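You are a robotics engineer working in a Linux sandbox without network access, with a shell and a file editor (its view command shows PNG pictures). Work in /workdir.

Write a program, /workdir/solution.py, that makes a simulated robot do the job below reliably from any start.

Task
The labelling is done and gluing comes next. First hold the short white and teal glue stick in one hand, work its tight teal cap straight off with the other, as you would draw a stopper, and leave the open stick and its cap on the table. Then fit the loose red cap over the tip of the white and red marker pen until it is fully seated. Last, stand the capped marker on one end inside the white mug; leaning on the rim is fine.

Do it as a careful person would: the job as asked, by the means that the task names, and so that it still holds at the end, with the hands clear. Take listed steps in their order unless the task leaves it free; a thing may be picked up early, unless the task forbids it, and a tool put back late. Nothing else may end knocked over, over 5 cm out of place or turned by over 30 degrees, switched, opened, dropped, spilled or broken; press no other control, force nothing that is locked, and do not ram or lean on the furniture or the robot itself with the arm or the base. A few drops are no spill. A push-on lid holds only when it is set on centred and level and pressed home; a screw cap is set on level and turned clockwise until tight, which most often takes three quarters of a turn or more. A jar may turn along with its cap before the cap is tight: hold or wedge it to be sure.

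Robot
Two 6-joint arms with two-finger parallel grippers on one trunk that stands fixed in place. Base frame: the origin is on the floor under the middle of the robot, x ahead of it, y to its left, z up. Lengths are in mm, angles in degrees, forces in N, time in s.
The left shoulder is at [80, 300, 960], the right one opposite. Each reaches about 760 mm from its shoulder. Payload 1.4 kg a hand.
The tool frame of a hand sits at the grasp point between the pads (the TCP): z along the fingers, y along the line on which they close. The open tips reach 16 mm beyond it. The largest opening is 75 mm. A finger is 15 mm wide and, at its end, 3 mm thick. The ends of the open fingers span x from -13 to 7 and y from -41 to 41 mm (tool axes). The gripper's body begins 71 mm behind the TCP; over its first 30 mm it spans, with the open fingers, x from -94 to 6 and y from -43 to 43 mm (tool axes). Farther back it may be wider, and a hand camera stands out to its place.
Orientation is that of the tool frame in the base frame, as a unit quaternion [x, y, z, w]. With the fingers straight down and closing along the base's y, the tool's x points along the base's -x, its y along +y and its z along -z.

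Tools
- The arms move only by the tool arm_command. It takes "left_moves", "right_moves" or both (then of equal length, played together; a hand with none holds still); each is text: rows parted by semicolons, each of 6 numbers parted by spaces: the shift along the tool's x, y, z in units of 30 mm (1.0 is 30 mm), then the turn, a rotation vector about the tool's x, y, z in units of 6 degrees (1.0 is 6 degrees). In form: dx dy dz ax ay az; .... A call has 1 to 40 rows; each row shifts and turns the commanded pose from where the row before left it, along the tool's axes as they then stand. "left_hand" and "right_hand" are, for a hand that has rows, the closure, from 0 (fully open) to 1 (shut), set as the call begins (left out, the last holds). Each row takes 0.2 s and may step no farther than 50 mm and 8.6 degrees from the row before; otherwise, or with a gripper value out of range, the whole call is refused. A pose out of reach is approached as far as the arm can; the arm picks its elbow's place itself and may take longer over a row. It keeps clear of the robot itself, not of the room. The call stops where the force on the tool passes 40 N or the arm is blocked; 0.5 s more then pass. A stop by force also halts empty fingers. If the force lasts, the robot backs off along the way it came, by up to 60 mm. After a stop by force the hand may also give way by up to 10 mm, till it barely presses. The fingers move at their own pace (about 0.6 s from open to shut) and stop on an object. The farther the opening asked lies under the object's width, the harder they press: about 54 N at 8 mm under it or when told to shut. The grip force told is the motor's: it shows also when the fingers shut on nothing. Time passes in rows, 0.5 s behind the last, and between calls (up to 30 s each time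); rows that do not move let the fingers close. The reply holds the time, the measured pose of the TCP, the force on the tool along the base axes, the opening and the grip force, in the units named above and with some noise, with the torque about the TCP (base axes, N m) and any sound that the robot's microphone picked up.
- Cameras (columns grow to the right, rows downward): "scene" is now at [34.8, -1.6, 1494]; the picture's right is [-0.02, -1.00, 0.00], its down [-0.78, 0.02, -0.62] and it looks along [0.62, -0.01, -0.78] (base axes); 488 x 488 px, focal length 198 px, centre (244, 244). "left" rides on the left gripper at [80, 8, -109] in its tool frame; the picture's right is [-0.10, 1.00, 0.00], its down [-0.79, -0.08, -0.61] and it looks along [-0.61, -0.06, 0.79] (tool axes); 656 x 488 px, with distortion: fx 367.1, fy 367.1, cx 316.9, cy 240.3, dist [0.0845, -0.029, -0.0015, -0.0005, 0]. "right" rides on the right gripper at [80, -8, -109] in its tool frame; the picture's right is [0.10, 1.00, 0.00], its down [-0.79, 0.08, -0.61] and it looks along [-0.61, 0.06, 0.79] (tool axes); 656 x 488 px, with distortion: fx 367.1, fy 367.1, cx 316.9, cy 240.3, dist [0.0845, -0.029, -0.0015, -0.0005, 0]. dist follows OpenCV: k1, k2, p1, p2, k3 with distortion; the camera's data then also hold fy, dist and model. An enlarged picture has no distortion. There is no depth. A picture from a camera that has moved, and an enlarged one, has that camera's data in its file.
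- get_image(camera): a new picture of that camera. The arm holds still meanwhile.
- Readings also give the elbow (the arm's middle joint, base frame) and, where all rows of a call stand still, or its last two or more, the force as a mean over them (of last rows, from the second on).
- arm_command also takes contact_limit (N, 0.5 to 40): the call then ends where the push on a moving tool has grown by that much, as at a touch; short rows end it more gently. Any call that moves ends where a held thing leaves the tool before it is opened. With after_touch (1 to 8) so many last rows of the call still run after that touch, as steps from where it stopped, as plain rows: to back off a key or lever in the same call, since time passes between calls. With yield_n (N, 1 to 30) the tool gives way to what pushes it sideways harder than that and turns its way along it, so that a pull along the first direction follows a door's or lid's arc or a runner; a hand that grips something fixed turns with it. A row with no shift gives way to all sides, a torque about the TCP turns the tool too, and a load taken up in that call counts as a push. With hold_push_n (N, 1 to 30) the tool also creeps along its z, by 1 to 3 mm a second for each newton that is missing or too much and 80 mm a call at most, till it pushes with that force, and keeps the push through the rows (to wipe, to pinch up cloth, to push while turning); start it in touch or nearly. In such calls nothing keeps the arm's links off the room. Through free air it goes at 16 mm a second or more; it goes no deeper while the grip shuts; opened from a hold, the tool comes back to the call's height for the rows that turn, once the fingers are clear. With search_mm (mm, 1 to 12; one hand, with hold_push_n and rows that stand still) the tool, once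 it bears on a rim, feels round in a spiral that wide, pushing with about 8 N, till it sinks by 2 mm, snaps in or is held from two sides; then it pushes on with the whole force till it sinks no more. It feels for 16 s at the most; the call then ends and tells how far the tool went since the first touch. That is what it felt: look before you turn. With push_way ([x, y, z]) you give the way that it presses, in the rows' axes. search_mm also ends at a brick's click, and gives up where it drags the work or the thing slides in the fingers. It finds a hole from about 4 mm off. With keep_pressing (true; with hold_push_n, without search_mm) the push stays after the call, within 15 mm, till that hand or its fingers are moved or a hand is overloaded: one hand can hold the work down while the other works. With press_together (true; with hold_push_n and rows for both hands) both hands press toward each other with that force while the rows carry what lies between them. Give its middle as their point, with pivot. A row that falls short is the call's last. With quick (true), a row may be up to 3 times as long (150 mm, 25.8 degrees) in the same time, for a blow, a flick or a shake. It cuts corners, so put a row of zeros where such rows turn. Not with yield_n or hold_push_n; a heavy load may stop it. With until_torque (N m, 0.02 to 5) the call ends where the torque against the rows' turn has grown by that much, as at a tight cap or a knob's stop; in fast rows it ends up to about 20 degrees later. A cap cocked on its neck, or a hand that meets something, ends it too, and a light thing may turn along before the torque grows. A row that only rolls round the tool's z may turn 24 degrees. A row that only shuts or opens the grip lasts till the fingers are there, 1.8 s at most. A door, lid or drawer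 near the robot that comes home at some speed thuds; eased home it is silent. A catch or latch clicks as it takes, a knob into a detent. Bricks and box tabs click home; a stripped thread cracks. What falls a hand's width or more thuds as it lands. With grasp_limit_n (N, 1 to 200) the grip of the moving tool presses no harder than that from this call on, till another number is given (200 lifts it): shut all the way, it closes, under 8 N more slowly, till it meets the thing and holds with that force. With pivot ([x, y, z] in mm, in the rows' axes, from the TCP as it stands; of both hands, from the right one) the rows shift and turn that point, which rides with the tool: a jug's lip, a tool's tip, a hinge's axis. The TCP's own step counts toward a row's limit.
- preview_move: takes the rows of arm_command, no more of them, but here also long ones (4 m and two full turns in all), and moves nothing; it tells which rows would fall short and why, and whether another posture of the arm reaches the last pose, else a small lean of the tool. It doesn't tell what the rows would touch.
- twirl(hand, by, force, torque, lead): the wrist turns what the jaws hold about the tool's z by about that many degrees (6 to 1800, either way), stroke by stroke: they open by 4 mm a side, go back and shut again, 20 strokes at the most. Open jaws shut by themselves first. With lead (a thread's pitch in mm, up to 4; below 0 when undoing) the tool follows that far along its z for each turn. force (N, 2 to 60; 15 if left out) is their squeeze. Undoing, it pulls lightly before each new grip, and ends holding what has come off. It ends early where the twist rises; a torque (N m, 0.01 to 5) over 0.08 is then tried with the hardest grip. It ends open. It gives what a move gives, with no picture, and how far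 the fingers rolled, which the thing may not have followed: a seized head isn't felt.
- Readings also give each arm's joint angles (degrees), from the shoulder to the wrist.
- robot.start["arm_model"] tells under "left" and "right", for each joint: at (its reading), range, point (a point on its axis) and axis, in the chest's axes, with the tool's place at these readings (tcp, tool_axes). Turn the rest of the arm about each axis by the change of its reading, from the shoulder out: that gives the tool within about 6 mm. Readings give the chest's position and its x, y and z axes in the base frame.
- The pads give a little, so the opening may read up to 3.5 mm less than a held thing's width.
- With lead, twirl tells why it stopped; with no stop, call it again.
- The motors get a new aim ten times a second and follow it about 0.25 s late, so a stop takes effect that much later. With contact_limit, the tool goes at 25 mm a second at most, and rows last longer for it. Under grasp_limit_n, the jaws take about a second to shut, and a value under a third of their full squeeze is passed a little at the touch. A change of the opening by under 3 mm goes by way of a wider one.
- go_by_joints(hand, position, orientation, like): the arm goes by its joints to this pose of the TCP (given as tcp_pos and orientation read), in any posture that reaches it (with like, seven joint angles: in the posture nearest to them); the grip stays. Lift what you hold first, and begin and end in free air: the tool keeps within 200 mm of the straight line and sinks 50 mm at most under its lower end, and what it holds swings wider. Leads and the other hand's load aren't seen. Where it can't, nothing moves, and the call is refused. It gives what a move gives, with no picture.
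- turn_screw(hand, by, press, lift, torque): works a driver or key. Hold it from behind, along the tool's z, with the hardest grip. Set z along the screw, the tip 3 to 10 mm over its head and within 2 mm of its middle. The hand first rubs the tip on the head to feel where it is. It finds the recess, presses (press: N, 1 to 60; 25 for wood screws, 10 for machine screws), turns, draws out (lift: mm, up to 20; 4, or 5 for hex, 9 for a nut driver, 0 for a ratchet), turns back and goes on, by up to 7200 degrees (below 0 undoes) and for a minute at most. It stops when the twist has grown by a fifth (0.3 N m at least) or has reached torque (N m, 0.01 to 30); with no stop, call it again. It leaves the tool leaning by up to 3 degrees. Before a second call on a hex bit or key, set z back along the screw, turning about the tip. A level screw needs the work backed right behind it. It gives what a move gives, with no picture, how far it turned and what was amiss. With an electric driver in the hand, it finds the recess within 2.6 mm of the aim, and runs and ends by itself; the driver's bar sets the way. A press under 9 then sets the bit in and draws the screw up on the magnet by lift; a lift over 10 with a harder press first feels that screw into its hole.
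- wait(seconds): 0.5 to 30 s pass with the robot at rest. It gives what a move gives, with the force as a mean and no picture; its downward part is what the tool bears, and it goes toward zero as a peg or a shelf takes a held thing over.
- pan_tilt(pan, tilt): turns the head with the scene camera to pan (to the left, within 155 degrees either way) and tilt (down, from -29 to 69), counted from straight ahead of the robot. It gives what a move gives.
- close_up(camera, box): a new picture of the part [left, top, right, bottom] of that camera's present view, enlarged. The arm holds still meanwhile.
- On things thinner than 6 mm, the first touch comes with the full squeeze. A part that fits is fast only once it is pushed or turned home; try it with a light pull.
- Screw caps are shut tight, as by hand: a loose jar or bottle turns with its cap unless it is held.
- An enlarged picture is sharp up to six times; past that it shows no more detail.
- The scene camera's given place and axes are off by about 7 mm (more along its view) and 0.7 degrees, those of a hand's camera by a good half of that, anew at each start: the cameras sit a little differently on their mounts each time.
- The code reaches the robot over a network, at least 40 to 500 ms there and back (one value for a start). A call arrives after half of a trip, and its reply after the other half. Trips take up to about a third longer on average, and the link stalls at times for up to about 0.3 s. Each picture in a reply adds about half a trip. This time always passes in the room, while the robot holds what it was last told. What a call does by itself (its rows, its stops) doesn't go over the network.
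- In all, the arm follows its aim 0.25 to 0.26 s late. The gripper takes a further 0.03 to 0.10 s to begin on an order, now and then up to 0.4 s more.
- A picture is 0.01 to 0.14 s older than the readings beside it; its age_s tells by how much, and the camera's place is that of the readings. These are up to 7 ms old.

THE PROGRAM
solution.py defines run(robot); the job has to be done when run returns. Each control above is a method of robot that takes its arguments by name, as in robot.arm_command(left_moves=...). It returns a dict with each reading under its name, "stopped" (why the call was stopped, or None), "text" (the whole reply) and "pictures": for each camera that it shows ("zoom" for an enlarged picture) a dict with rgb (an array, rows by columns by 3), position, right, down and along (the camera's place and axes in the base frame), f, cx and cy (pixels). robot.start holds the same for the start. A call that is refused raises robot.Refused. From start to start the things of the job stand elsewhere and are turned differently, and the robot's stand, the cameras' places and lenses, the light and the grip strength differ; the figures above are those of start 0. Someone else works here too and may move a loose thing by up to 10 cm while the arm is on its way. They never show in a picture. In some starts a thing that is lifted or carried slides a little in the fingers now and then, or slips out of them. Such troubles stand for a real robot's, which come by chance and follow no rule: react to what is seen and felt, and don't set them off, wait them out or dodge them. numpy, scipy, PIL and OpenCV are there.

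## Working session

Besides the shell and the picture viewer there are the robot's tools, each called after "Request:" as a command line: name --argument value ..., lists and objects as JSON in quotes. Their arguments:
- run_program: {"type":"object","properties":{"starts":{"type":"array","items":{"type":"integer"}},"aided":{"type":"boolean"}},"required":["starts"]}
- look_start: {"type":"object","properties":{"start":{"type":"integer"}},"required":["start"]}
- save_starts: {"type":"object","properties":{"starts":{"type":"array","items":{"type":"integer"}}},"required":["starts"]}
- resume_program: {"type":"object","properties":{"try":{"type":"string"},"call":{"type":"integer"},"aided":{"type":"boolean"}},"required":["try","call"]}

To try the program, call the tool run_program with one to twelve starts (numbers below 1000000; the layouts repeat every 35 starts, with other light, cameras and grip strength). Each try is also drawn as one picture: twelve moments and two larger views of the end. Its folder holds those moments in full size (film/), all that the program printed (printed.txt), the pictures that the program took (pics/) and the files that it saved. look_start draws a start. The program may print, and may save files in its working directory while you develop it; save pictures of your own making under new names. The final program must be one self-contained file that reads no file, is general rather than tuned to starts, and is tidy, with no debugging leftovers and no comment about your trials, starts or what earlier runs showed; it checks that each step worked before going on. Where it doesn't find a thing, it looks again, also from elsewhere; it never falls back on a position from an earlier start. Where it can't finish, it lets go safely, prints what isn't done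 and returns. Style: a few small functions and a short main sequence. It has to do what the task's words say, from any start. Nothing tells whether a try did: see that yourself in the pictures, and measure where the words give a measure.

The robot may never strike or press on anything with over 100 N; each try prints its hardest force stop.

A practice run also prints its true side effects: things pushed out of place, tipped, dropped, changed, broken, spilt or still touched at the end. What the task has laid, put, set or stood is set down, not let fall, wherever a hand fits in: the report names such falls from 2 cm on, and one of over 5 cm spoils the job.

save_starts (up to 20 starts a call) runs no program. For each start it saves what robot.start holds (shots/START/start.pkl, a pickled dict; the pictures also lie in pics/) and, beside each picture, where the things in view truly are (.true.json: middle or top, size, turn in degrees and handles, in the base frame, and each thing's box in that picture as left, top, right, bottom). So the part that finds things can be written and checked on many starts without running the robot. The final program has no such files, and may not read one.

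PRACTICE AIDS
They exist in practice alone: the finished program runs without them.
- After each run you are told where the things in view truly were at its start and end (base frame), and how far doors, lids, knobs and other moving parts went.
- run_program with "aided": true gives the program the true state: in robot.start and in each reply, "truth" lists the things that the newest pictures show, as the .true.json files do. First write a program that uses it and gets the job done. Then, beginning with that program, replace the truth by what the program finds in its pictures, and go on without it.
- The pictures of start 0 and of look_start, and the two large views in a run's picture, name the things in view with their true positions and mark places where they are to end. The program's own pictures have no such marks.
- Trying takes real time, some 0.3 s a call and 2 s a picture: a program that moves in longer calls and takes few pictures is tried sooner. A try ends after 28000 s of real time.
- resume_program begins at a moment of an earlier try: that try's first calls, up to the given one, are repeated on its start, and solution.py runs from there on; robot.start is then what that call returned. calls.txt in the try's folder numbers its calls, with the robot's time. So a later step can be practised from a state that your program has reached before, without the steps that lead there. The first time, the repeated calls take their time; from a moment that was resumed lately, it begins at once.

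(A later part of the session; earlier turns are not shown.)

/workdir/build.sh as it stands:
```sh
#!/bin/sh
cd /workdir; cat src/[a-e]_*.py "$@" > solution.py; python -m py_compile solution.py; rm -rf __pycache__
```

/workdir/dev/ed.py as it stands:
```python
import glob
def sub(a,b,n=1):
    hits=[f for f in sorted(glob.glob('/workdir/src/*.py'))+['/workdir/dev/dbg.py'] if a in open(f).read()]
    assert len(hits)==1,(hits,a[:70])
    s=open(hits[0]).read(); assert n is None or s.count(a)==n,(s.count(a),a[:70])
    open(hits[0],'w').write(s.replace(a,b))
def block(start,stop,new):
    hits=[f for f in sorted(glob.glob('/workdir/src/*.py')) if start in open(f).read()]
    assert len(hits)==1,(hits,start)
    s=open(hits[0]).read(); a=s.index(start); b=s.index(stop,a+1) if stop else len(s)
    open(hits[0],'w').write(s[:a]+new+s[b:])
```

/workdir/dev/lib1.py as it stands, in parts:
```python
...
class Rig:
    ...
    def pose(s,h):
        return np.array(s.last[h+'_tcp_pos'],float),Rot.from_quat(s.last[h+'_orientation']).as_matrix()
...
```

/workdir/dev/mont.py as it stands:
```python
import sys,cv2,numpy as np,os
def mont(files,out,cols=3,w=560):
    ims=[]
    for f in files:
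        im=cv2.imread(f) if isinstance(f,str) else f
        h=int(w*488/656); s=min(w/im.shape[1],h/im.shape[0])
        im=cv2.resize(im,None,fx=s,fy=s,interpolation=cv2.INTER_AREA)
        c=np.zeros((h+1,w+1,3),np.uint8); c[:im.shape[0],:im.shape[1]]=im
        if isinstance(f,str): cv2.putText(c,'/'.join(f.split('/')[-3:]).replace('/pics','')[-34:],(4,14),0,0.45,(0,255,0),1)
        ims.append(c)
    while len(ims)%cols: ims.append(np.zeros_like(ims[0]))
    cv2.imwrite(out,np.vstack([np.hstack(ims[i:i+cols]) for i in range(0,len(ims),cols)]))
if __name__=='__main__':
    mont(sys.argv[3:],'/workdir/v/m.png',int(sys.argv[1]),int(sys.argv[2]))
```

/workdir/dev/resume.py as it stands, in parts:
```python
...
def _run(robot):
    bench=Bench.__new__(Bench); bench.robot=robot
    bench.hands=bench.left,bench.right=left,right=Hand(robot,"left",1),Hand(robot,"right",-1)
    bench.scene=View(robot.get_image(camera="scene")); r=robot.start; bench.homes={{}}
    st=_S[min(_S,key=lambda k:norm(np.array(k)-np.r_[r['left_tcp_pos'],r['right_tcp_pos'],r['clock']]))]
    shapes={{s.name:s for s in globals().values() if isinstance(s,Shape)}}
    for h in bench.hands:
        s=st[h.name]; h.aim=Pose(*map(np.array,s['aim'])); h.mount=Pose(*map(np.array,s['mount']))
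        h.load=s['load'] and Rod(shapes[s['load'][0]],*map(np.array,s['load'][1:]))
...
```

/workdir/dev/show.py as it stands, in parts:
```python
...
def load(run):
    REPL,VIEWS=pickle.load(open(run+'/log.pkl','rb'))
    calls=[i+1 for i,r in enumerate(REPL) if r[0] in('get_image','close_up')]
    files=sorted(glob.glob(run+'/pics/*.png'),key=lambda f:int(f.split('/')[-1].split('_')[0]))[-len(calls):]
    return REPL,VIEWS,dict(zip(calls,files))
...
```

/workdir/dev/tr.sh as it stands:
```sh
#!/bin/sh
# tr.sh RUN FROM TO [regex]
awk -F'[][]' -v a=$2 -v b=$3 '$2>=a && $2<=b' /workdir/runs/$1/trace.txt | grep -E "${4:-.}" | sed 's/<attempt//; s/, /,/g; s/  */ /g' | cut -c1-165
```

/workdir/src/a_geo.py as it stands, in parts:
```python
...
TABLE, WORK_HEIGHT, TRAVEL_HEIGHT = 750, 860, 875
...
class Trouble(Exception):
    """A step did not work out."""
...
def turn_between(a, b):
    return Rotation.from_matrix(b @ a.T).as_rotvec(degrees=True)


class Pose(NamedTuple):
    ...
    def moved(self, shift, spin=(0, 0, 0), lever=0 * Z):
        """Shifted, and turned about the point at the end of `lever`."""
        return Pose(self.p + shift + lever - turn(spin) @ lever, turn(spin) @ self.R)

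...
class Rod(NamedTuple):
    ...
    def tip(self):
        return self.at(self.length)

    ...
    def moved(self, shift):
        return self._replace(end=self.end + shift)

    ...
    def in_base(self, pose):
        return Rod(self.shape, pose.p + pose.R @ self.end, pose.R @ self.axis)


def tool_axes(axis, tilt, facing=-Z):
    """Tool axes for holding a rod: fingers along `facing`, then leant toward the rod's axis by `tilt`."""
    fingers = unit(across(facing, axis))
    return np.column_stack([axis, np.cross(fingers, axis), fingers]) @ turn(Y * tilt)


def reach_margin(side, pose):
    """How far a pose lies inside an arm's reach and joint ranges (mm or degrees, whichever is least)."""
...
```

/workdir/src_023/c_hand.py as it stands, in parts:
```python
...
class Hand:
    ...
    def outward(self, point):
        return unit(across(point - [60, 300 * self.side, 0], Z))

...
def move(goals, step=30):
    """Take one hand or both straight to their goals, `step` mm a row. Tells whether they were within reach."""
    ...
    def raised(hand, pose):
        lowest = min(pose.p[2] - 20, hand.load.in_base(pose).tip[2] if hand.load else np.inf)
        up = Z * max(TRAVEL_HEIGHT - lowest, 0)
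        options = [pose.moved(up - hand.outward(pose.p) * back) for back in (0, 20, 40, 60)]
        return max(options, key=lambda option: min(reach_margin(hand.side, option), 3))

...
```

Request:
run_program --starts '[1,4,7,10]' --aided true

```text
start 1: the program ran to its end; ended at 125 s after 78 calls; force stops 0; side effects: marker/cap is still touched; picture: runs/024_start1/film.png
truly, at the start (base frame, mm): glue stick middle [380.0, -141.0, 760.0], turned 0.0 degrees; marker pen middle [381.0, 3.0, 758.0], turned 0.0 degrees; mug middle [669.0, 55.0, 797.0], turned 133.0 degrees; glue stick cap middle [380.0, -174.0, 760.0], turned 0.0 degrees; rechargeable cell middle [529.0, 310.0, 760.0], turned -90.0 degrees; rechargeable cell middle [563.0, 310.0, 760.0], turned 90.0 degrees; obstacle block middle [560.0, -202.0, 795.0], turned 0.0 degrees; cell tray middle [580.0, 310.0, 755.0], turned -90.0 degrees; scale tare button middle [519.0, 460.0, 769.0], slid to -0.0 (shut 0.0, open 2.0); rechargeable cell middle [597.0, 310.0, 760.0], turned -90.0 degrees; rechargeable cell middle [631.0, 310.0, 760.0], turned 90.0 degrees; wire offcut middle [621.0, 400.0, 751.0], turned -70.0 degrees; marker pen cap middle [460.0, -10.0, 771.0], turned -90.0 degrees; scale middle [605.0, 515.0, 759.0], turned -90.0 degrees; wire offcut middle [681.0, 406.0, 751.0], turned -20.0 degrees; left robot wheel middle [521.0, -594.0, 779.0], turned to -0.0 degrees (shut 0.0, open 360.0)
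truly, at the end (base frame, mm): glue stick middle [380.0, -141.0, 760.0], turned 0.0 degrees; marker pen middle [381.0, 3.0, 758.0], turned 0.0 degrees; mug middle [669.0, 55.0, 797.0], turned 133.0 degrees; marker pen cap middle [416.0, -317.0, 887.0], turned 134.0 degrees; scale tare button middle [519.0, 460.0, 769.0], slid to -0.0 (shut 0.0, open 2.0); rechargeable cell middle [529.0, 310.0, 760.0], turned -90.0 degrees; glue stick cap middle [380.0, -174.0, 760.0], turned 0.0 degrees; rechargeable cell middle [563.0, 310.0, 760.0], turned 90.0 degrees; obstacle block middle [560.0, -202.0, 795.0], turned 0.0 degrees; cell tray middle [580.0, 310.0, 755.0], turned -90.0 degrees; rechargeable cell middle [597.0, 310.0, 760.0], turned -90.0 degrees; wire offcut middle [621.0, 400.0, 751.0], turned -70.0 degrees; scale middle [605.0, 515.0, 759.0], turned -90.0 degrees; rechargeable cell middle [631.0, 310.0, 760.0], turned 90.0 degrees; wire offcut middle [681.0, 406.0, 751.0], turned -20.0 degrees; left robot wheel middle [521.0, -594.0, 779.0], turned to -0.0 degrees (shut 0.0, open 360.0)
truly, parts that move: scale tare button slides from 0 (shut) to 2 (open) mm: -0 at the start, -0 to -0 on the way, -0 at the end; left robot wheel turns from 0 (shut) to 360 (open) degrees: -0 at the start, -0 to -0 on the way, -0 at the end; cell tester bay spring contact slides from 0 (shut) to 4 (open) mm: -0 at the start, -0 to -0 on the way, -0 at the end
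[36] standing True
[75] lying 0 4 True
[78] CRASH ine 730, in lay_down
    travel({hand: free_place(bench, hand).moved(Z * 28)})
    ~~~~~~^^^^^^^^^^^^^^^^^^^^^^^^^^^^^^^^^^^^^^^^^^^^^^^
  File "solution.py", line 512, in travel
    raise Trouble("a hand did not get to where it was sent")
<run_path>.Trouble: a hand did not get to where it was sent

start 4: the program ran to its end; ended at 108 s after 81 calls; force stops 0; side effects: marker/cap is still touched; picture: runs/024_start4/film.png
truly, at the start (base frame, mm): glue stick middle [480.0, -141.0, 760.0], turned 0.0 degrees; marker pen middle [481.0, 3.0, 758.0], turned 0.0 degrees; mug middle [720.0, 53.0, 797.0], turned -176.0 degrees; glue stick cap middle [480.0, -174.0, 760.0], turned 0.0 degrees; rechargeable cell middle [629.0, 310.0, 760.0], turned -90.0 degrees; rechargeable cell middle [663.0, 310.0, 760.0], turned 90.0 degrees; obstacle block middle [660.0, -202.0, 795.0], turned 0.0 degrees; cell tray middle [680.0, 310.0, 755.0], turned -90.0 degrees; rechargeable cell middle [697.0, 310.0, 760.0], turned -90.0 degrees; marker pen cap middle [560.0, -10.0, 771.0], turned -90.0 degrees; rechargeable cell middle [731.0, 310.0, 760.0], turned 90.0 degrees; left robot wheel middle [621.0, -594.0, 779.0], turned to -0.0 degrees (shut 0.0, open 360.0); scale middle [705.0, 515.0, 759.0], turned -90.0 degrees; wheeled robot middle [640.0, -647.0, 814.0], turned -140.0 degrees; blue usb stick middle [799.0, -186.0, 754.0], turned -174.0 degrees
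truly, at the end (base frame, mm): glue stick middle [480.0, -141.0, 760.0], turned 0.0 degrees; marker pen middle [481.0, 3.0, 758.0], turned 0.0 degrees; mug middle [720.0, 53.0, 797.0], turned -176.0 degrees; marker pen cap middle [427.0, -327.0, 901.0], turned 129.0 degrees; glue stick cap middle [480.0, -174.0, 760.0], turned 0.0 degrees; scale tare button middle [619.0, 460.0, 769.0], slid to -0.0 (shut 0.0, open 2.0); rechargeable cell middle [629.0, 310.0, 760.0], turned -90.0 degrees; rechargeable cell middle [663.0, 310.0, 760.0], turned 90.0 degrees; obstacle block middle [660.0, -202.0, 795.0], turned 0.0 degrees; cell tray middle [680.0, 310.0, 755.0], turned -90.0 degrees; rechargeable cell middle [697.0, 310.0, 760.0], turned -90.0 degrees; wire offcut middle [721.0, 400.0, 751.0], turned -70.0 degrees; scale middle [705.0, 515.0, 759.0], turned -90.0 degrees; rechargeable cell middle [731.0, 310.0, 760.0], turned 90.0 degrees; left robot wheel middle [621.0, -594.0, 779.0], turned to -0.0 degrees (shut 0.0, open 360.0); wheeled robot middle [640.0, -647.0, 814.0], turned -140.0 degrees
truly, parts that move: left robot wheel turns from 0 (shut) to 360 (open) degrees: -0 at the start, -0 to -0 on the way, -0 at the end; scale tare button slides from 0 (shut) to 2 (open) mm: -0 at the start, -0 to -0 on the way, -0 at the end
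[37] standing True
[78] lying 0 4 True
[81] CRASH ine 730, in lay_down
    travel({hand: free_place(bench, hand).moved(Z * 28)})
    ~~~~~~^^^^^^^^^^^^^^^^^^^^^^^^^^^^^^^^^^^^^^^^^^^^^^^
  File "solution.py", line 512, in travel
    raise Trouble("a hand did not get to where it was sent")
<run_path>.Trouble: a hand did not get to where it was sent

start 7: the program ran to its end; ended at 174 s after 103 calls; force stops 0; side effects: marker/cap on the floor; picture: runs/024_start7/film.png
truly, at the start (base frame, mm): glue stick middle [530.0, -91.0, 760.0], turned 0.0 degrees; marker pen middle [531.0, 53.0, 758.0], turned 0.0 degrees; mug middle [748.0, -15.0, 797.0], turned -103.0 degrees; glue stick cap middle [530.0, -124.0, 760.0], turned 0.0 degrees; rechargeable cell middle [679.0, 360.0, 760.0], turned -90.0 degrees; rechargeable cell middle [713.0, 360.0, 760.0], turned 90.0 degrees; marker pen cap middle [610.0, 40.0, 771.0], turned -90.0 degrees; obstacle block middle [710.0, -152.0, 795.0], turned 0.0 degrees; cell tray middle [730.0, 360.0, 755.0], turned -90.0 degrees; rechargeable cell middle [747.0, 360.0, 760.0], turned -90.0 degrees; left robot wheel middle [671.0, -544.0, 779.0], turned to -0.0 degrees (shut 0.0, open 360.0); rechargeable cell middle [781.0, 360.0, 760.0], turned 90.0 degrees; wheeled robot middle [690.0, -597.0, 814.0], turned -140.0 degrees
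truly, at the end (base frame, mm): glue stick middle [530.0, -91.0, 760.0], turned 0.0 degrees; marker pen middle [531.0, 53.0, 758.0], turned 0.0 degrees; mug middle [748.0, -15.0, 797.0], turned -103.0 degrees; obstacle block middle [710.0, -152.0, 795.0], turned 0.0 degrees; glue stick cap middle [530.0, -124.0, 760.0], turned 0.0 degrees; left robot wheel middle [671.0, -544.0, 779.0], turned to -0.0 degrees (shut 0.0, open 360.0); rechargeable cell middle [679.0, 360.0, 760.0], turned -90.0 degrees; blue usb stick middle [849.0, -136.0, 754.0], turned -174.0 degrees; rechargeable cell middle [713.0, 360.0, 760.0], turned 90.0 degrees; wheeled robot middle [690.0, -597.0, 814.0], turned -140.0 degrees; cell tray middle [730.0, 360.0, 755.0], turned -90.0 degrees; rechargeable cell middle [747.0, 360.0, 760.0], turned -90.0 degrees; red usb stick middle [909.0, -131.0, 754.0], turned -174.0 degrees; right robot wheel middle [738.0, -625.0, 779.0], turned to -0.0 degrees (shut 0.0, open 360.0); rechargeable cell middle [781.0, 360.0, 760.0], turned 90.0 degrees; scale middle [755.0, 565.0, 759.0], turned -90.0 degrees
truly, parts that move: left robot wheel turns from 0 (shut) to 360 (open) degrees: -0 at the start, -0 to -0 on the way, -0 at the end; scale tare button slides from 0 (shut) to 2 (open) mm: -0 at the start, -0 to -0 on the way, -0 at the end; right robot wheel turns from 0 (shut) to 360 (open) degrees: -0 at the start, -0 to -0 on the way, -0 at the end
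[79] standing True
[103] CRASH ^^^^^^^^^^^^^^^^
  File "solution.py", line 655, in take
    travel({hand: grasp.moved(Z * 75)})
    ~~~~~~^^^^^^^^^^^^^^^^^^^^^^^^^^^^^
  File "solution.py", line 512, in travel
    raise Trouble("a hand did not get to where it was sent")
<run_path>.Trouble: a hand did not get to where it was sent

start 10: the program ran to its end; ended at 128 s after 80 calls; force stops 0; side effects: marker/cap is still touched; picture: runs/024_start10/film.png
truly, at the start (base frame, mm): glue stick middle [480.0, -91.0, 760.0], turned 0.0 degrees; marker pen middle [481.0, 53.0, 758.0], turned 0.0 degrees; mug middle [694.0, 144.0, 797.0], turned 164.0 degrees; glue stick cap middle [480.0, -124.0, 760.0], turned 0.0 degrees; rechargeable cell middle [629.0, 360.0, 760.0], turned -90.0 degrees; rechargeable cell middle [663.0, 360.0, 760.0], turned 90.0 degrees; obstacle block middle [660.0, -152.0, 795.0], turned 0.0 degrees; cell tray middle [680.0, 360.0, 755.0], turned -90.0 degrees; marker pen cap middle [560.0, 40.0, 771.0], turned -90.0 degrees; rechargeable cell middle [697.0, 360.0, 760.0], turned -90.0 degrees; left robot wheel middle [621.0, -544.0, 779.0], turned to -0.0 degrees (shut 0.0, open 360.0); rechargeable cell middle [731.0, 360.0, 760.0], turned 90.0 degrees; wheeled robot middle [640.0, -597.0, 814.0], turned -140.0 degrees; scale middle [705.0, 565.0, 759.0], turned -90.0 degrees
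truly, at the end (base frame, mm): glue stick middle [480.0, -91.0, 760.0], turned 0.0 degrees; marker pen middle [481.0, 53.0, 758.0], turned 0.0 degrees; mug middle [694.0, 144.0, 797.0], turned 164.0 degrees; marker pen cap middle [421.0, -331.0, 913.0], turned 114.0 degrees; rechargeable cell middle [629.0, 360.0, 760.0], turned -90.0 degrees; scale tare button middle [619.0, 510.0, 769.0], slid to -0.0 (shut 0.0, open 2.0); glue stick cap middle [480.0, -124.0, 760.0], turned 0.0 degrees; rechargeable cell middle [663.0, 360.0, 760.0], turned 90.0 degrees; cell tray middle [680.0, 360.0, 755.0], turned -90.0 degrees; rechargeable cell middle [697.0, 360.0, 760.0], turned -90.0 degrees; left robot wheel middle [621.0, -544.0, 779.0], turned to -0.0 degrees (shut 0.0, open 360.0); obstacle block middle [660.0, -152.0, 795.0], turned 0.0 degrees; wire offcut middle [721.0, 450.0, 751.0], turned -70.0 degrees; rechargeable cell middle [731.0, 360.0, 760.0], turned 90.0 degrees; scale middle [705.0, 565.0, 759.0], turned -90.0 degrees; wheeled robot middle [640.0, -597.0, 814.0], turned -140.0 degrees
truly, parts that move: left robot wheel turns from 0 (shut) to 360 (open) degrees: -0 at the start, -0 to -0 on the way, -0 at the end; scale tare button slides from 0 (shut) to 2 (open) mm: -0 at the start, -0 to -0 on the way, -0 at the end; test button slides from 0 (shut) to 2 (open) mm: -0 at the start, -0 to -0 on the way, -0 at the end
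[38] standing True
[77] lying 0 4 True
[80] CRASH ine 730, in lay_down
    travel({hand: free_place(bench, hand).moved(Z * 28)})
    ~~~~~~^^^^^^^^^^^^^^^^^^^^^^^^^^^^^^^^^^^^^^^^^^^^^^^
  File "solution.py", line 512, in travel
    raise Trouble("a hand did not get to where it was sent")
<run_path>.Trouble: a hand did not get to where it was sent
```

```bash
cd /workdir && export PYTHONPATH=$PYTHONPATH:dev && dev/tr.sh 024_start7 79 103 | grep -v EXTRA | head -40; dev/tr.sh 024_start1 75 80 | head -12;  python dev/show.py runs/024_start1 36 75 runs/024_start4 37 78 runs/024_start10 38 77 runs/024_start7 -6
```

```text
[79] fit red cap share 0.75 OK end [ 316.97 -165.39 922.06] axis [-0.188,0.842,0.506]
[79] SHOWS_MOUTH True
[79] TRUE marker pen cap [318.0,-155.0,916.0] yaw -139.0 tilt 117 [896.0,936.0] @ 79
[79] PRINT standing True
[80] mv r travel at [245.0,-191.5,906.1] lead [0.9,0.3,-0.3] [-0.1,-1.1,0.2] F [1.5,-0.2,-3.4] gap 16.2 marg 3
[81] mv r travel at [322.2,-190.9,892.7] lead [4.6,1.2,2.3] [-0.6,-1.3,0.4] F [0.5,-0.5,-2.1] gap 16.2 marg 23
[82] mv r travel at [328.4,-190.9,790.8] lead [-1.6,1.2,-2.8] [-0.4,0.4,0.3] F [0.0,0.3,1.7] gap 16.2 marg 44
[83] mv r lower at [328.0,-190.4,787.9] lead [-1.2,0.7,-3.9] [-0.4,0.3,0.1] F [-1.4,-0.5,1.6] gap 16.2 marg 44
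[84] mv r lower at [328.0,-190.4,783.5] lead [-1.2,0.7,-3.5] [-0.4,0.4,0.2] F [-0.2,-0.6,2.2] gap 16.2 marg 44
[85] mv r lower at [327.0,-190.3,778.9] lead [-0.2,0.6,-2.9] [-0.4,0.1,0.2] F [-0.7,-0.6,2.3] gap 16.2 marg 44
[86] mv r lower at [327.0,-189.8,774.7] lead [-0.2,0.1,-2.7] [-0.5,0.2,0.1] F [-0.5,-0.7,1.9] gap 16.2 marg 44
[87] mv r lower at [326.6,-189.8,770.4] lead [0.2,0.1,-2.4] [-0.5,0.2,0.1] F [-1.2,0.2,2.1] gap 16.2 marg 44
[88] mv r lower at [326.6,-189.6,767.7] lead [0.2,-0.1,-3.7] [-0.5,0.2,0.1] F [-2.1,0.2,2.6] gap 16.2 marg 44
[89] mv r lower at [326.5,-189.6,767.2] lead [0.3,-0.1,-7.2] [-0.5,0.2,0.1] F [-3.6,0.5,5.8] gap 16.2 marg 44
[90] mv r lower at [326.7,-189.6,767.0] lead [0.1,-0.1,-11.0] [-0.4,0.1,0.1] F [-4.5,0.4,9.4] gap 16.2 marg 44
[91] mv r lower at [326.8,-189.9,767.9] lead [0.0,0.2,-3.9] [-0.4,0.1,0.1] F [-1.3,-0.8,2.6] gap 16.2 marg 44
[94] mv r at [323.3,-190.5,820.0] lead [3.5,0.8,4.0] [-0.0,-0.7,0.1] F [-0.6,-0.8,-2.6] gap 45.2 marg 38
[95] mv l travel<park<survey at [440.3,389.7,919.6] lead [-0.3,0.3,0.4] [-0.5,0.2,0.1] F [-2.2,-1.9,-0.6] gap 44.9 marg 33
[95] mv r travel<park<survey at [324.7,-190.6,891.1] lead [2.1,0.9,3.9] [-0.1,-0.5,0.1] F [-0.2,-0.9,-1.6] gap 45.2 marg 23
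[96] mv l travel<park<survey at [440.3,389.9,919.6] lead [-0.3,0.1,0.4] [-0.5,0.2,0.1] F [-0.8,-0.4,0.8] gap 44.9 marg 33
[96] mv r travel<park<survey at [436.2,-389.5,919.1] lead [3.8,-0.5,0.9] [0.3,-0.2,0.1] F [-6.0,4.8,-0.1] gap 45.2 marg 33
[97] MUG_RIM [761.2 6.2 845. ]
[97] TRUE marker pen cap [334.0,-183.0,766.0] yaw 177.0 tilt 76 [750.0,783.0] @ 91
[97] TRUE mug [748.0,-15.0,797.0] yaw -103.0 tilt 0 [750.0,845.0] @ 97
[97] fit red cap share 0.61 REJECT end [962.15 385.6 750.8 ] axis [-1.0,0.003,0.001]
[98] fit red cap share 0.37 REJECT end [544.93 -14.86 760.91] axis [-0.143,0.99,-0.011]
[99] fit red cap share 0.18 REJECT end [559.12 90.94 762.8 ] axis [-0.608,0.794,0.001]
[100] fit red cap share 0.68 REJECT end [ 331.45 -353.03 800.55] axis [-0.032,-0.028,-0.999]
[101] fit red cap share 0.72 OK end [ 917.05 -139.51 757.5 ] axis [-0.12,0.993,0.012]
[102] fit red cap share 0.67 REJECT end [ 918.26 -143.5 756.33] axis [-0.115,0.993,0.014]
[103] mv r travel<take at [630.3,-289.6,928.8] lead [226.6,149.2,-33.8] [4.7,20.2,-2.1] F [-5.7,0.6,-0.2] gap 45.2 marg -256
[103] Traceback (most recent call last):
[103] PRINT CRASH ^^^^^^^^^^^^^^^^
[103] real 183 s
[75] fit red cap share 0.79 OK end [ 287.01 -157.1 915.82] axis [-0.254,0.814,0.522]
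[75] SHOWS_MOUTH True
[75] TRUE marker pen cap [299.0,-144.0,912.0] yaw -123.0 tilt 119 [892.0,932.0] @ 75
[75] PRINT lying 0 4 True
[76] mv l travel<park<survey at [438.9,389.7,917.8] lead [1.1,0.3,2.2] [0.0,-0.4,0.2] F [0.7,0.3,-0.5] gap 44.9 marg 33
[76] mv r travel<park<survey at [439.3,-386.6,922.8] lead [0.7,-3.4,-2.8] [-0.4,0.1,-0.1] F [-3.2,2.2,0.1] gap 16.0 marg 33
[77] MUG_RIM [667.3 41.3 845. ]
[77] TRUE marker pen cap [444.0,-360.0,908.0] yaw 176.0 tilt 85 [894.0,922.0] @ 77
[77] TRUE mug [669.0,55.0,797.0] yaw 133.0 tilt 0 [750.0,845.0] @ 77
[77] LOAD right red cap [23.6 -0. 21.13] [-0.87 0. -0.5 ] gap 16.0 held mid [ 442.4 -377.15 916.21]
[78] EXTRA {'right hand out of reach,approached as far as the arm can': 'row 9 (row 9: joint 6 at its end (1 is at the shoulder); short by 9.0 mm and 6.0 degrees)'}
[78] mv r travel<lay_down at [402.2,-334.1,912.8] lead [-102.2,164.1,-17.8] [28.1,-5.4,-129.0] F [1.9,-2.7,-0.7] gap 16.0 marg 8
```

View /workdir/v/m.png

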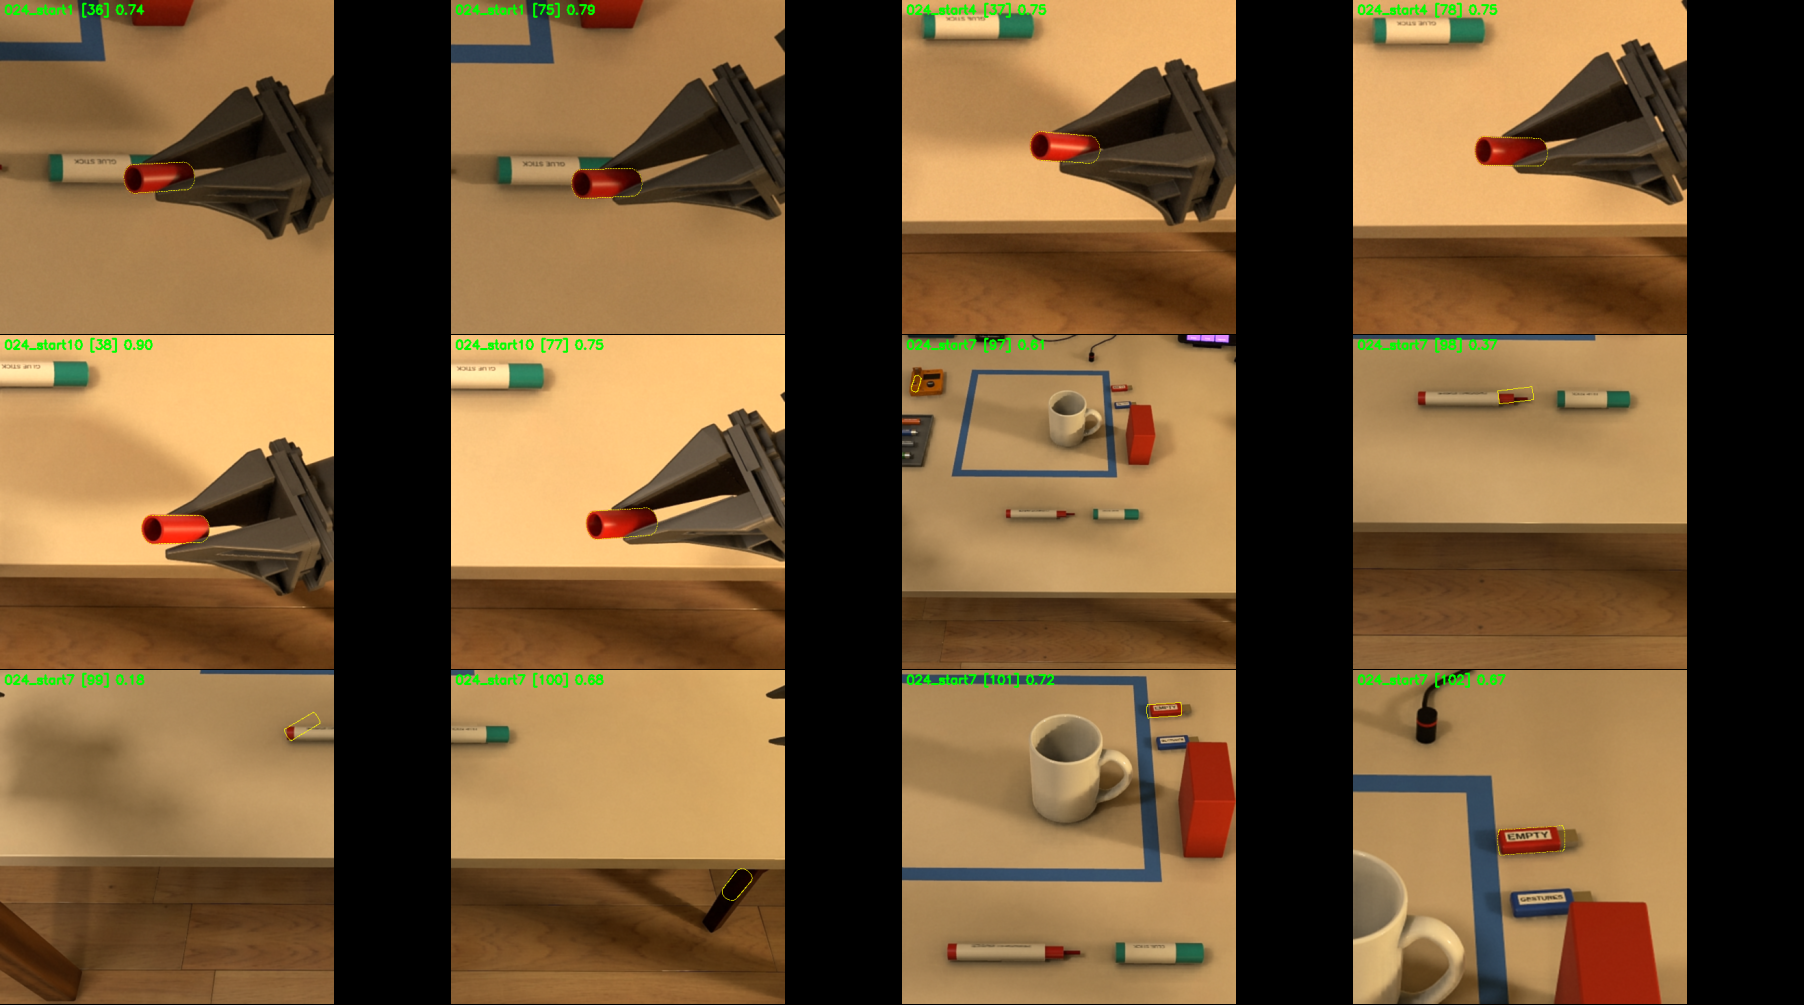

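```bash
cd /workdir && grep -l -i -E "slipped|left the tool|leaves|thud" runs/*/trace.txt | tr '\n' ' '; echo; grep -h EXTRA runs/0[12]*/trace.txt | sed 's/.*EXTRA//; s/[0-9.]\+/N/g' | cut -c1-130 | sort | uniq -c | sort -rn | head -20; grep -n -i -E -B7 -A3 "thud" runs/021_start0/trace.txt | cut -c1-170 | head -40
```

```text
runs/018_start0/trace.txt runs/021_start0/trace.txt runs/021_start7/trace.txt runs/024_start7/trace.txt 
   1251  {'right hand out of reach, approached as far as the arm can': 'row N (row N: joint N at its end (N is at the shoulder); short by 
    244  {'stops so far': N}
     41  {'left hand out of reach, approached as far as the arm can': 'row N (row N: joint N at its end (N is at the shoulder); short by N
     40  {'right hand out of reach, approached as far as the arm can': 'row N (row N: the arm would meet the other arm; short by N mm and 
     27  {'heard': 'pop'}
     19  {'heard': 'snap'}
      4  {'the right forearm leant on something, up to N N': ''}
      4  {'stopped': 'stopped in row N (right hand): the arm was blocked; the commanded pose is now the measured one', 'stops so far': N, 
      2  {'left hand out of reach, approached as far as the arm can': "row N (row N: the arm can't take that pose from this posture; short
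      1  {'stopped': 'stopped in row N (right hand): the arm was blocked (forearm on something outside); the commanded pose is now the mea
      1  {'stopped': 'stopped in row N (left hand): the held thing left the tool; the commanded pose is now the measured one', 'heard': 't
      1  {'right hand out of reach, approached as far as the arm can': "row N (row N: the arm can't take that pose from this posture; shor
      1  {'heard': 'thud, thud, thud'}
      1  {'heard': 'thud, thud'}
      1  {'heard': 'thud'}
360-[328]  mv r travel<park<survey at [438.4, -388.1, 916.6] lead [1.6, -1.9, 3.4] [-0.8, -0.7, -0.4] F [4.8, -1.8, -0.5] gap 44.9 marg 39
361-[329]    MUG_RIM [674.    0.2 845. ]
362-[329]       TRUE marker pen cap [447.0, 298.0, 908.0] yaw -165.0 tilt 94 [896.0, 920.0] @ 329
363-[329]       TRUE mug [667.0, -6.0, 797.0] yaw -126.0 tilt 0 [750.0, 845.0] @ 329
364-[331]    fit capped marker share 0.89 OK end [443.63 414.41 916.63] axis [0.044, -0.995, -0.089]
365-[331]    LOAD left capped marker [-24.58  -0.09  -4.8 ] [ 0.86 -0.    0.51] gap 15.6 held mid [446.74 344.56 910.36]
366-[332]  mv l stand_in_mug<works<attempt at [441.8, 389.7, 984.8] lead [-1.8, 0.3, 8.4] [0.7, -0.4, 0.1] F [0.8, 0.5, -1.6] gap 15.6 marg 23
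367:[333]    EXTRA {'stopped': 'stopped in row 13 (left hand): the held thing left the tool; the commanded pose is now the measured one', 'heard': 'thud, thud', 'stopped 
368-[333]  mv l stand_in_mug<works<attempt at [549.8, 194.7, 999.8] lead [101.6, -183.3, 8.4] [32.9, -34.0, -33.9] F [3.0, -0.6, 0.9] gap 0.0 marg 35
369-[333] PRINT Trouble: the capped marker slipped out of the left hand
370-[335]  mv l recover<works<attempt at [549.8, 195.2, 999.6] lead [0.0, -0.3, 0.1] [0.0, 0.0, 0.0] F [3.8, -0.9, 0.2] gap 0.0 marg 61
```

```bash
cd /workdir && for r in 018_start0 021_start7; do echo == $r; grep -i -E -B4 -A3 "thud" runs/$r/trace.txt | sed 's/, /,/g'| cut -c1-150; done; echo; for r in runs/*start0; do echo $r $(wc -l < $r/calls.txt) $(tail -1 $r/printed.txt | cut -c1-80); done; echo; grep LOAD runs/022_start0/trace.txt | cut -c1-100; grep LOAD runs/021_start0/trace.txt | cut -c1-100
```

```text
== 018_start0
[169]  mv l nudge<settle<close_in at [426.0,-29.3,766.9] lead [-0.9,1.1,-8.6] [0.4,0.3,-0.0] F [-2.6,0.7,2.5] gap 44.7 marg 11
[170]  mv l nudge<settle<close_in at [426.0,-30.3,766.6] lead [-0.7,1.3,-11.8] [1.0,-0.3,-0.1] F [-0.2,1.1,4.0] gap 44.7 marg 10
[171]  mv l nudge<settle<close_in at [425.7,-30.6,766.5] lead [-0.2,1.8,-14.9] [1.6,-0.9,0.1] F [-3.4,2.5,5.1] gap 44.9 marg 10
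[173]    fit marker share 0.91 OK end [425.98  -7.29 758.05] axis [-0.016,-1.0,-0.015]
[174]    EXTRA {'heard': 'thud'}
[176]    fit marker share 0.92 OK end [432.31 -13.05 757.95] axis [-0.233,-0.973,-0.006]
[176]    LOAD left marker [-21.14  -0.15  -3.47] [0.85 0.01 0.53] gap 15.6 held mid [416.73 -78.21 757.57]
[177]  mv l take<fetch<cap_marker at [422.0,-26.8,804.2] lead [3.5,-2.0,7.4] [0.4,-1.1,-0.1] F [2.6,-0.7,-4.0] gap 15.6 marg 10
== 021_start7
[1147]  mv r lower<lay_down<empty_hands at [362.5,-129.4,792.6] lead [25.6,3.0,-32.2] [0.5,-7.5,-0.1] F [0.7,-0.8,3.0] gap 16.2 marg 29
[1148]  mv r lower<lay_down<empty_hands at [361.9,-129.3,790.8] lead [26.2,2.9,-34.4] [0.4,-7.4,-0.2] F [-0.3,-1.2,3.2] gap 16.2 marg 29
[1149]  mv r lower<lay_down<empty_hands at [362.0,-129.2,790.4] lead [26.1,2.8,-38.0] [0.4,-7.3,-0.2] F [-1.9,-1.4,8.5] gap 16.2 marg 28
[1150]  mv r lower<lay_down<empty_hands at [362.1,-129.0,791.2] lead [26.0,2.6,-31.8] [0.4,-7.3,-0.2] F [-0.5,-0.4,3.8] gap 16.2 marg 29
[1151]    EXTRA {'heard': 'thud,thud'}
[1153]  mv r lay_down<empty_hands<works at [364.0,-130.1,842.0] lead [24.1,3.7,-22.6] [1.0,-8.6,0.0] F [1.1,0.2,-1.8] gap 45.2 marg 32
[1153] PRINT Not done: cap the marker; stand the marker in the mug
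[1153] real 1995 s

runs/008_start0 16 [ 35.48 59.1 46.63 59.47 20.38 52.81 495.16]
runs/009_start0 5
runs/010_start0 48
runs/011_start0 91
runs/012_start0 114
runs/013_start0 161
runs/014_start0 316
runs/015_start0 188
runs/016_start0 67 [67] Not done: open the glue stick; leave the glue stick and its cap on the tabl
runs/017_start0 217 [217] Not done: cap the marker; stand the marker in the mug
runs/018_start0 300 [300] Not done: cap the marker; stand the marker in the mug
runs/021_start0 368 [368] Not done: stand the marker in the mug
runs/022_start0 542 [542] Not done: stand the marker in the mug

[32]    LOAD right glue stick [-14.82   0.39   2.23] [ 0.85 -0.01  0.52] gap 20.1 held mid [ 431.1  
[35]    LOAD right glue stick [-14.45   0.43   1.32] [ 0.85 -0.01  0.53] gap 20.1 held mid [ 421.38 
[40]    LOAD right glue stick [-14.3    0.17   1.12] [ 0.85 -0.01  0.53] gap 20.1 held mid [ 432.27 
[58]    LOAD left glue stick [53.67 -0.89 35.34] [-0.86  0.01 -0.5 ] gap 19.9 held mid [ 441.64 -110
[76]    LOAD left open glue stick [-20.5    0.22 -10.69] [ 0.86 -0.    0.51] gap 19.7 held mid [439.
[80]    LOAD left open glue stick [-19.73   0.28 -11.98] [ 0.84 -0.01  0.54] gap 19.7 held mid [321.
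[96]    LOAD right glue cap [-14.3    0.17   1.12] [ 0.85 -0.01  0.53] gap 20.1 held mid [ 441.61 -3
[98]    LOAD right glue cap [-14.3    0.17   1.12] [ 0.85 -0.01  0.53] gap 20.1 held mid [ 441.86 -1
[134]    LOAD right red cap [-7.36  0.   -8.17] [ 0.67 -0.01  0.75] gap 16.0 held mid [507.39  -2.11
[135]    LOAD right red cap [-7.36  0.   -8.17] [ 0.67 -0.01  0.75] gap 16.0 held mid [502.23  -6.27
[159]    LOAD left marker [-25.48   0.15  -5.08] [ 0.86 -0.    0.51] gap 15.6 held mid [434.22   1.1
[162]    LOAD left marker [-25.49   0.11  -5.04] [ 0.86 -0.    0.51] gap 15.6 held mid [425.26   3.2
[167]    LOAD left marker [-23.84  -0.06  -5.51] [ 0.7  -0.01  0.72] gap 15.6 held mid [444.09  22.0
[167]    LOAD right red cap [-7.36  0.   -8.17] [ 0.67 -0.01  0.75] gap 16.0 held mid [ 431.26 -165.
[221]    LOAD left capped marker [-24.2   -0.34  -4.9 ] [ 0.69 -0.    0.72] gap 15.6 held mid [452.6
[225]    LOAD left capped marker [-24.28  -0.3   -4.84] [ 0.69 -0.    0.72] gap 15.6 held mid [648.1
[231]    LOAD left capped marker [-24.26  -0.21  -4.84] [ 0.69 -0.    0.72] gap 15.6 held mid [639.2
[280]    LOAD left capped marker [-23.87  -0.28  -5.27] [ 0.69 -0.    0.73] gap 15.6 held mid [453.6
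[284]    LOAD left capped marker [-23.92  -2.19  -5.11] [0.69 0.01 0.73] gap 15.6 held mid [647.36  
[290]    LOAD left capped marker [-23.78  -0.28  -5.37] [ 0.69 -0.01  0.73] gap 15.6 held mid [641.3
[340]    LOAD left capped marker [-23.86  -0.24  -5.36] [ 0.69 -0.01  0.73] gap 15.6 held mid [452.1
[344]    LOAD left capped marker [-24.25  -0.24  -4.89] [ 0.69 -0.01  0.72] gap 15.6 held mid [648.7
[349]    LOAD left capped marker [-24.26  -0.28  -4.91] [ 0.69 -0.01  0.72] gap 15.6 held mid [640.1
[400]    LOAD left capped marker [-24.22  -0.28  -4.88] [ 0.69 -0.01  0.72] gap 15.6 held mid [452.1
[404]    LOAD left capped marker [-24.21  -0.34  -4.94] [ 0.69 -0.    0.72] gap 15.6 held mid [647.2
[410]    LOAD left capped marker [-24.37   0.3   -4.76] [ 0.69 -0.01  0.72] gap 15.6 held mid [641.1
[429]    LOAD left capped marker [-24.36  -0.29  -4.78] [ 0.69 -0.    0.72] gap 15.6 held mid [454.6
[433]    LOAD left capped marker [-24.64   0.7   -4.51] [ 0.69 -0.01  0.72] gap 15.6 held mid [652.9
[439]    LOAD left capped marker [-23.93  -1.75  -5.21] [0.69 0.01 0.73] gap 15.6 held mid [638.95  
[458]    LOAD left capped marker [-24.43  -0.28  -4.69] [ 0.69 -0.    0.72] gap 15.6 held mid [455.0
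[462]    LOAD left capped marker [-24.38  -0.41  -4.8 ] [ 0.69 -0.    0.72] gap 15.6 held mid [650.5
[468]    LOAD left capped marker [-24.4   -0.14  -4.72] [ 0.69 -0.    0.72] gap 15.6 held mid [638.2
[474]    LOAD left capped marker [-24.16   0.85  -4.93] [ 0.69 -0.02  0.72] gap 15.6 held mid [641.6
[522]    LOAD left capped marker [-24.41  -0.34  -4.7 ] [ 0.69 -0.    0.72] gap 15.6 held mid [454.0
[527]    LOAD left capped marker [-24.55  -0.35  -4.56] [ 0.69 -0.    0.72] gap 15.6 held mid [402.3
[35]    LOAD right glue stick [-13.49   0.1    2.94] [ 0.86 -0.01  0.51] gap 20.1 held mid [ 431.77 
[38]    LOAD right glue stick [-13.24   0.03   2.28] [ 0.86 -0.    0.51] gap 20.1 held mid [ 417.74 
[43]    LOAD right glue stick [-12.89  -0.31   1.62] [ 0.85 -0.    0.52] gap 20.1 held mid [511.8  -
[59]    LOAD left glue stick [51.61 -0.91 37.74] [-0.85  0.01 -0.52] gap 19.7 held mid [521.67 -51.4
[79]    LOAD left open glue stick [-21.56   0.02  -9.97] [0.85 0.   0.53] gap 19.7 held mid [443.36 
[83]    LOAD left open glue stick [-24.1   -0.5   -5.16] [0.92 0.   0.4 ] gap 19.7 held mid [362.89 
[101]    LOAD right glue cap [-13.18  -0.07   2.02] [0.85 0.   0.53] gap 20.1 held mid [ 441.72 -387
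[105]    LOAD right glue cap [-13.02   0.12   1.79] [ 0.85 -0.02  0.53] gap 20.1 held mid [ 423.69 -
[143]    LOAD right red cap [-14.05   0.66  -4.6 ] [ 0.56 -0.02  0.83] gap 16.0 held mid [513.8    3
[146]    LOAD right red cap [-12.19   0.    -8.98] [ 0.56 -0.    0.83] gap 16.0 held mid [509.79   0
[182]    LOAD left marker [-54.54  -0.25  26.08] [ 0.94  0.01 -0.34] gap 15.6 held mid [469.58   2.1
[185]    LOAD left marker [-54.37  -0.24  25.89] [ 0.94  0.01 -0.34] gap 15.6 held mid [465.44   4.8
[190]    LOAD left marker [-54.53  -0.41  26.02] [ 0.94  0.01 -0.34] gap 15.6 held mid [439.46 378.8
[194]    LOAD left marker [-54.58  -0.18  26.06] [ 0.94  0.01 -0.34] gap 15.6 held mid [482.7  178.1
[232]    LOAD left marker [-23.99   0.24  -5.63] [ 0.85 -0.01  0.52] gap 15.6 held mid [474.32 176.0
[235]    LOAD left marker [-24.02   0.34  -5.53] [ 0.85 -0.01  0.52] gap 15.6 held mid [469.65 175.9
[240]    LOAD left marker [-24.12  -0.09  -5.39] [ 0.85 -0.    0.52] gap 15.6 held mid [472.05  23.5
[242]    LOAD right red cap [-15.53   0.92  -2.3 ] [ 0.58 -0.01  0.82] gap 16.0 held mid [ 469.33 -1
[253]    LOAD left marker [-24.43  -0.13  -4.99] [ 0.86 -0.    0.51] gap 15.6 held mid [491.71  22.2
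[255]    LOAD right red cap [-15.98   0.54  -1.27] [0.57 0.01 0.82] gap 16.0 held mid [ 491.4  -163.
[266]    LOAD left marker [-24.69  -0.09  -4.64] [ 0.86 -0.    0.51] gap 15.6 held mid [492.34  42.2
[268]    LOAD right red cap [-14.97   0.68  -2.97] [ 0.57 -0.    0.82] gap 16.0 held mid [ 492.02 -1
[279]    LOAD left marker [-24.62  -0.11  -4.72] [ 0.86 -0.    0.51] gap 15.6 held mid [492.79  40.8
[281]    LOAD right red cap [-17.3    1.19   1.54] [0.57 0.   0.82] gap 16.0 held mid [ 490.81 -142.
[331]    LOAD left capped marker [-24.58  -0.09  -4.8 ] [ 0.86 -0.    0.51] gap 15.6 held mid [446.7
```

```bash
cd /workdir && export PYTHONPATH=$PYTHONPATH:dev && cat > /tmp/e.py <<'E'
from ed import *
block('def travel(goals):',None,'''def raised(hand, pose):
    """A pose above this one in which the hand and its load clear all that stands on the table."""
    lowest = min(pose.p[2] - 20, hand.load.in_base(pose).tip[2] if hand.load else np.inf)
    up = Z * max(TRAVEL_HEIGHT - lowest, 0)
    options = [pose.moved(up - hand.outward(pose.p) * back) for back in (0, 20, 40, 60)]
    return max(options, key=lambda option: min(reach_margin(hand.side, option), 3))


def travel(goals):
    """Take one hand or both up, over and down to their goals. A wide turn goes by the middle of the wrist's range."""
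    reached = move({hand: raised(hand, hand.aim) for hand in goals}, 20)
    for hand, goal in goals.items():
        if reached and norm(turn_between(hand.aim.R, goal.R)) > 120:
            half_way = (hand.aim.p + goal.p) / 2
            move({hand: raised(hand, Pose(half_way, tool_axes(-hand.outward(half_way), 0)))})
    if not (reached and move({hand: raised(hand, goal) for hand, goal in goals.items()}) and move(goals, 20)):
        raise Trouble("a hand did not get to where it was sent")


''')
E
python /tmp/e.py && sed -i 's/bench.homes={{}}/bench.homes={{GLUE:np.array([450,-100,750.])}}; bench.laid=set()/' dev/resume.py && python dev/resume.py '_wrap("shows_mouth",("marker pen cap",))
lay_down(bench,right)
rod=bench.find(RED_CAP); ease,_,grasp=easiest(bench,[right],rod,working_grasps); take(right,rod,grasp)
print("closed end?",round(ease),shows_mouth(bench,right))' 024_start1:75 024_start4:78 024_start10:77
```

```text
Traceback (most recent call last):
  File "/workdir/dev/resume.py", line 16, in <module>
    S[tuple(r['left_tcp_pos']+r['right_tcp_pos']+[r['clock']])]=st
            ~^^^^^^^^^^^^^^^^
KeyError: 'left_tcp_pos'
```

Request:
resume_program --try "024_start1" --call 75 --aided true

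```text
start 1: the program ran to its end; ended at 142 s after 18 calls; force stops 0; side effects: none; picture: runs/025_start1/film.png
truly, at the start (base frame, mm): glue stick middle [380.0, -141.0, 760.0], turned 0.0 degrees; marker pen middle [381.0, 3.0, 758.0], turned 0.0 degrees; mug middle [669.0, 55.0, 797.0], turned 133.0 degrees; glue stick cap middle [380.0, -174.0, 760.0], turned 0.0 degrees; rechargeable cell middle [529.0, 310.0, 760.0], turned -90.0 degrees; rechargeable cell middle [563.0, 310.0, 760.0], turned 90.0 degrees; obstacle block middle [560.0, -202.0, 795.0], turned 0.0 degrees; cell tray middle [580.0, 310.0, 755.0], turned -90.0 degrees; scale tare button middle [519.0, 460.0, 769.0], slid to -0.0 (shut 0.0, open 2.0); rechargeable cell middle [597.0, 310.0, 760.0], turned -90.0 degrees; rechargeable cell middle [631.0, 310.0, 760.0], turned 90.0 degrees; wire offcut middle [621.0, 400.0, 751.0], turned -70.0 degrees; marker pen cap middle [460.0, -10.0, 771.0], turned -90.0 degrees; scale middle [605.0, 515.0, 759.0], turned -90.0 degrees; wire offcut middle [681.0, 406.0, 751.0], turned -20.0 degrees; left robot wheel middle [521.0, -594.0, 779.0], turned to -0.0 degrees (shut 0.0, open 360.0)
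truly, at the end (base frame, mm): glue stick middle [380.0, -141.0, 760.0], turned 0.0 degrees; marker pen middle [381.0, 3.0, 758.0], turned 0.0 degrees; mug middle [669.0, 55.0, 797.0], turned 133.0 degrees; scale tare button middle [519.0, 460.0, 769.0], slid to -0.0 (shut 0.0, open 2.0); marker pen cap middle [326.0, -411.0, 759.0], turned -87.0 degrees; rechargeable cell middle [529.0, 310.0, 760.0], turned -90.0 degrees; rechargeable cell middle [563.0, 310.0, 760.0], turned 90.0 degrees; cell tray middle [580.0, 310.0, 755.0], turned -90.0 degrees; rechargeable cell middle [597.0, 310.0, 760.0], turned -90.0 degrees; obstacle block middle [560.0, -202.0, 795.0], turned 0.0 degrees; wire offcut middle [621.0, 400.0, 751.0], turned -70.0 degrees; glue stick cap middle [380.0, -174.0, 760.0], turned 0.0 degrees; scale middle [605.0, 515.0, 759.0], turned -90.0 degrees; rechargeable cell middle [631.0, 310.0, 760.0], turned 90.0 degrees; wire offcut middle [681.0, 406.0, 751.0], turned -20.0 degrees; wheeled robot middle [540.0, -647.0, 814.0], turned -140.0 degrees
truly, parts that move: scale tare button slides from 0 (shut) to 2 (open) mm: -0 at the start, -0 to -0 on the way, -0 at the end; left robot wheel turns from 0 (shut) to 360 (open) degrees: -0 at the start, -0 to -0 on the way, -0 at the end
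[18] CRASH nch,right))
    ~~~~~^^^^^^^^^^^^^^^
  File "solution.py", line 696, in fetch
    shift_elsewhere(bench, rod)
    ~~~~~~~~~~~~~~~^^^^^^^^^^^^
  File "solution.py", line 665, in shift_elsewhere
    raise Trouble(f"no hand gets at the {rod.shape.name}")
<run_path>.Trouble: no hand gets at the red cap
```

Request:
resume_program --try "024_start10" --call 77 --aided true

```text
start 10: the program ran to its end; ended at 145 s after 18 calls; force stops 0; side effects: marker/cap on the floor; picture: runs/026_start10/film.png
truly, at the start (base frame, mm): glue stick middle [480.0, -91.0, 760.0], turned 0.0 degrees; marker pen middle [481.0, 53.0, 758.0], turned 0.0 degrees; mug middle [694.0, 144.0, 797.0], turned 164.0 degrees; glue stick cap middle [480.0, -124.0, 760.0], turned 0.0 degrees; rechargeable cell middle [629.0, 360.0, 760.0], turned -90.0 degrees; rechargeable cell middle [663.0, 360.0, 760.0], turned 90.0 degrees; obstacle block middle [660.0, -152.0, 795.0], turned 0.0 degrees; cell tray middle [680.0, 360.0, 755.0], turned -90.0 degrees; marker pen cap middle [560.0, 40.0, 771.0], turned -90.0 degrees; rechargeable cell middle [697.0, 360.0, 760.0], turned -90.0 degrees; left robot wheel middle [621.0, -544.0, 779.0], turned to -0.0 degrees (shut 0.0, open 360.0); rechargeable cell middle [731.0, 360.0, 760.0], turned 90.0 degrees; wheeled robot middle [640.0, -597.0, 814.0], turned -140.0 degrees; scale middle [705.0, 565.0, 759.0], turned -90.0 degrees
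truly, at the end (base frame, mm): glue stick middle [480.0, -91.0, 760.0], turned 0.0 degrees; marker pen middle [481.0, 53.0, 758.0], turned 0.0 degrees; mug middle [694.0, 144.0, 797.0], turned 164.0 degrees; rechargeable cell middle [629.0, 360.0, 760.0], turned -90.0 degrees; left robot wheel middle [621.0, -544.0, 779.0], turned to -0.0 degrees (shut 0.0, open 360.0); rechargeable cell middle [663.0, 360.0, 760.0], turned 90.0 degrees; cell tray middle [680.0, 360.0, 755.0], turned -90.0 degrees; rechargeable cell middle [697.0, 360.0, 760.0], turned -90.0 degrees; wheeled robot middle [640.0, -597.0, 814.0], turned -140.0 degrees; glue stick cap middle [480.0, -124.0, 760.0], turned 0.0 degrees; wire offcut middle [721.0, 450.0, 751.0], turned -70.0 degrees; rechargeable cell middle [731.0, 360.0, 760.0], turned 90.0 degrees; obstacle block middle [660.0, -152.0, 795.0], turned 0.0 degrees; scale middle [705.0, 565.0, 759.0], turned -90.0 degrees; wire offcut middle [781.0, 456.0, 751.0], turned -20.0 degrees
truly, parts that move: left robot wheel turns from 0 (shut) to 360 (open) degrees: -0 at the start, -0 to -0 on the way, -0 at the end; robot power switch slides from 0 (shut) to 7 (open) mm: 7 at the start, 7 to 7 on the way, 7 at the end; scale tare button slides from 0 (shut) to 2 (open) mm: -0 at the start, -0 to -0 on the way, -0 at the end
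[18] CRASH nch,right))
    ~~~~~^^^^^^^^^^^^^^^
  File "solution.py", line 696, in fetch
    shift_elsewhere(bench, rod)
    ~~~~~~~~~~~~~~~^^^^^^^^^^^^
  File "solution.py", line 665, in shift_elsewhere
    raise Trouble(f"no hand gets at the {rod.shape.name}")
<run_path>.Trouble: no hand gets at the red cap
```

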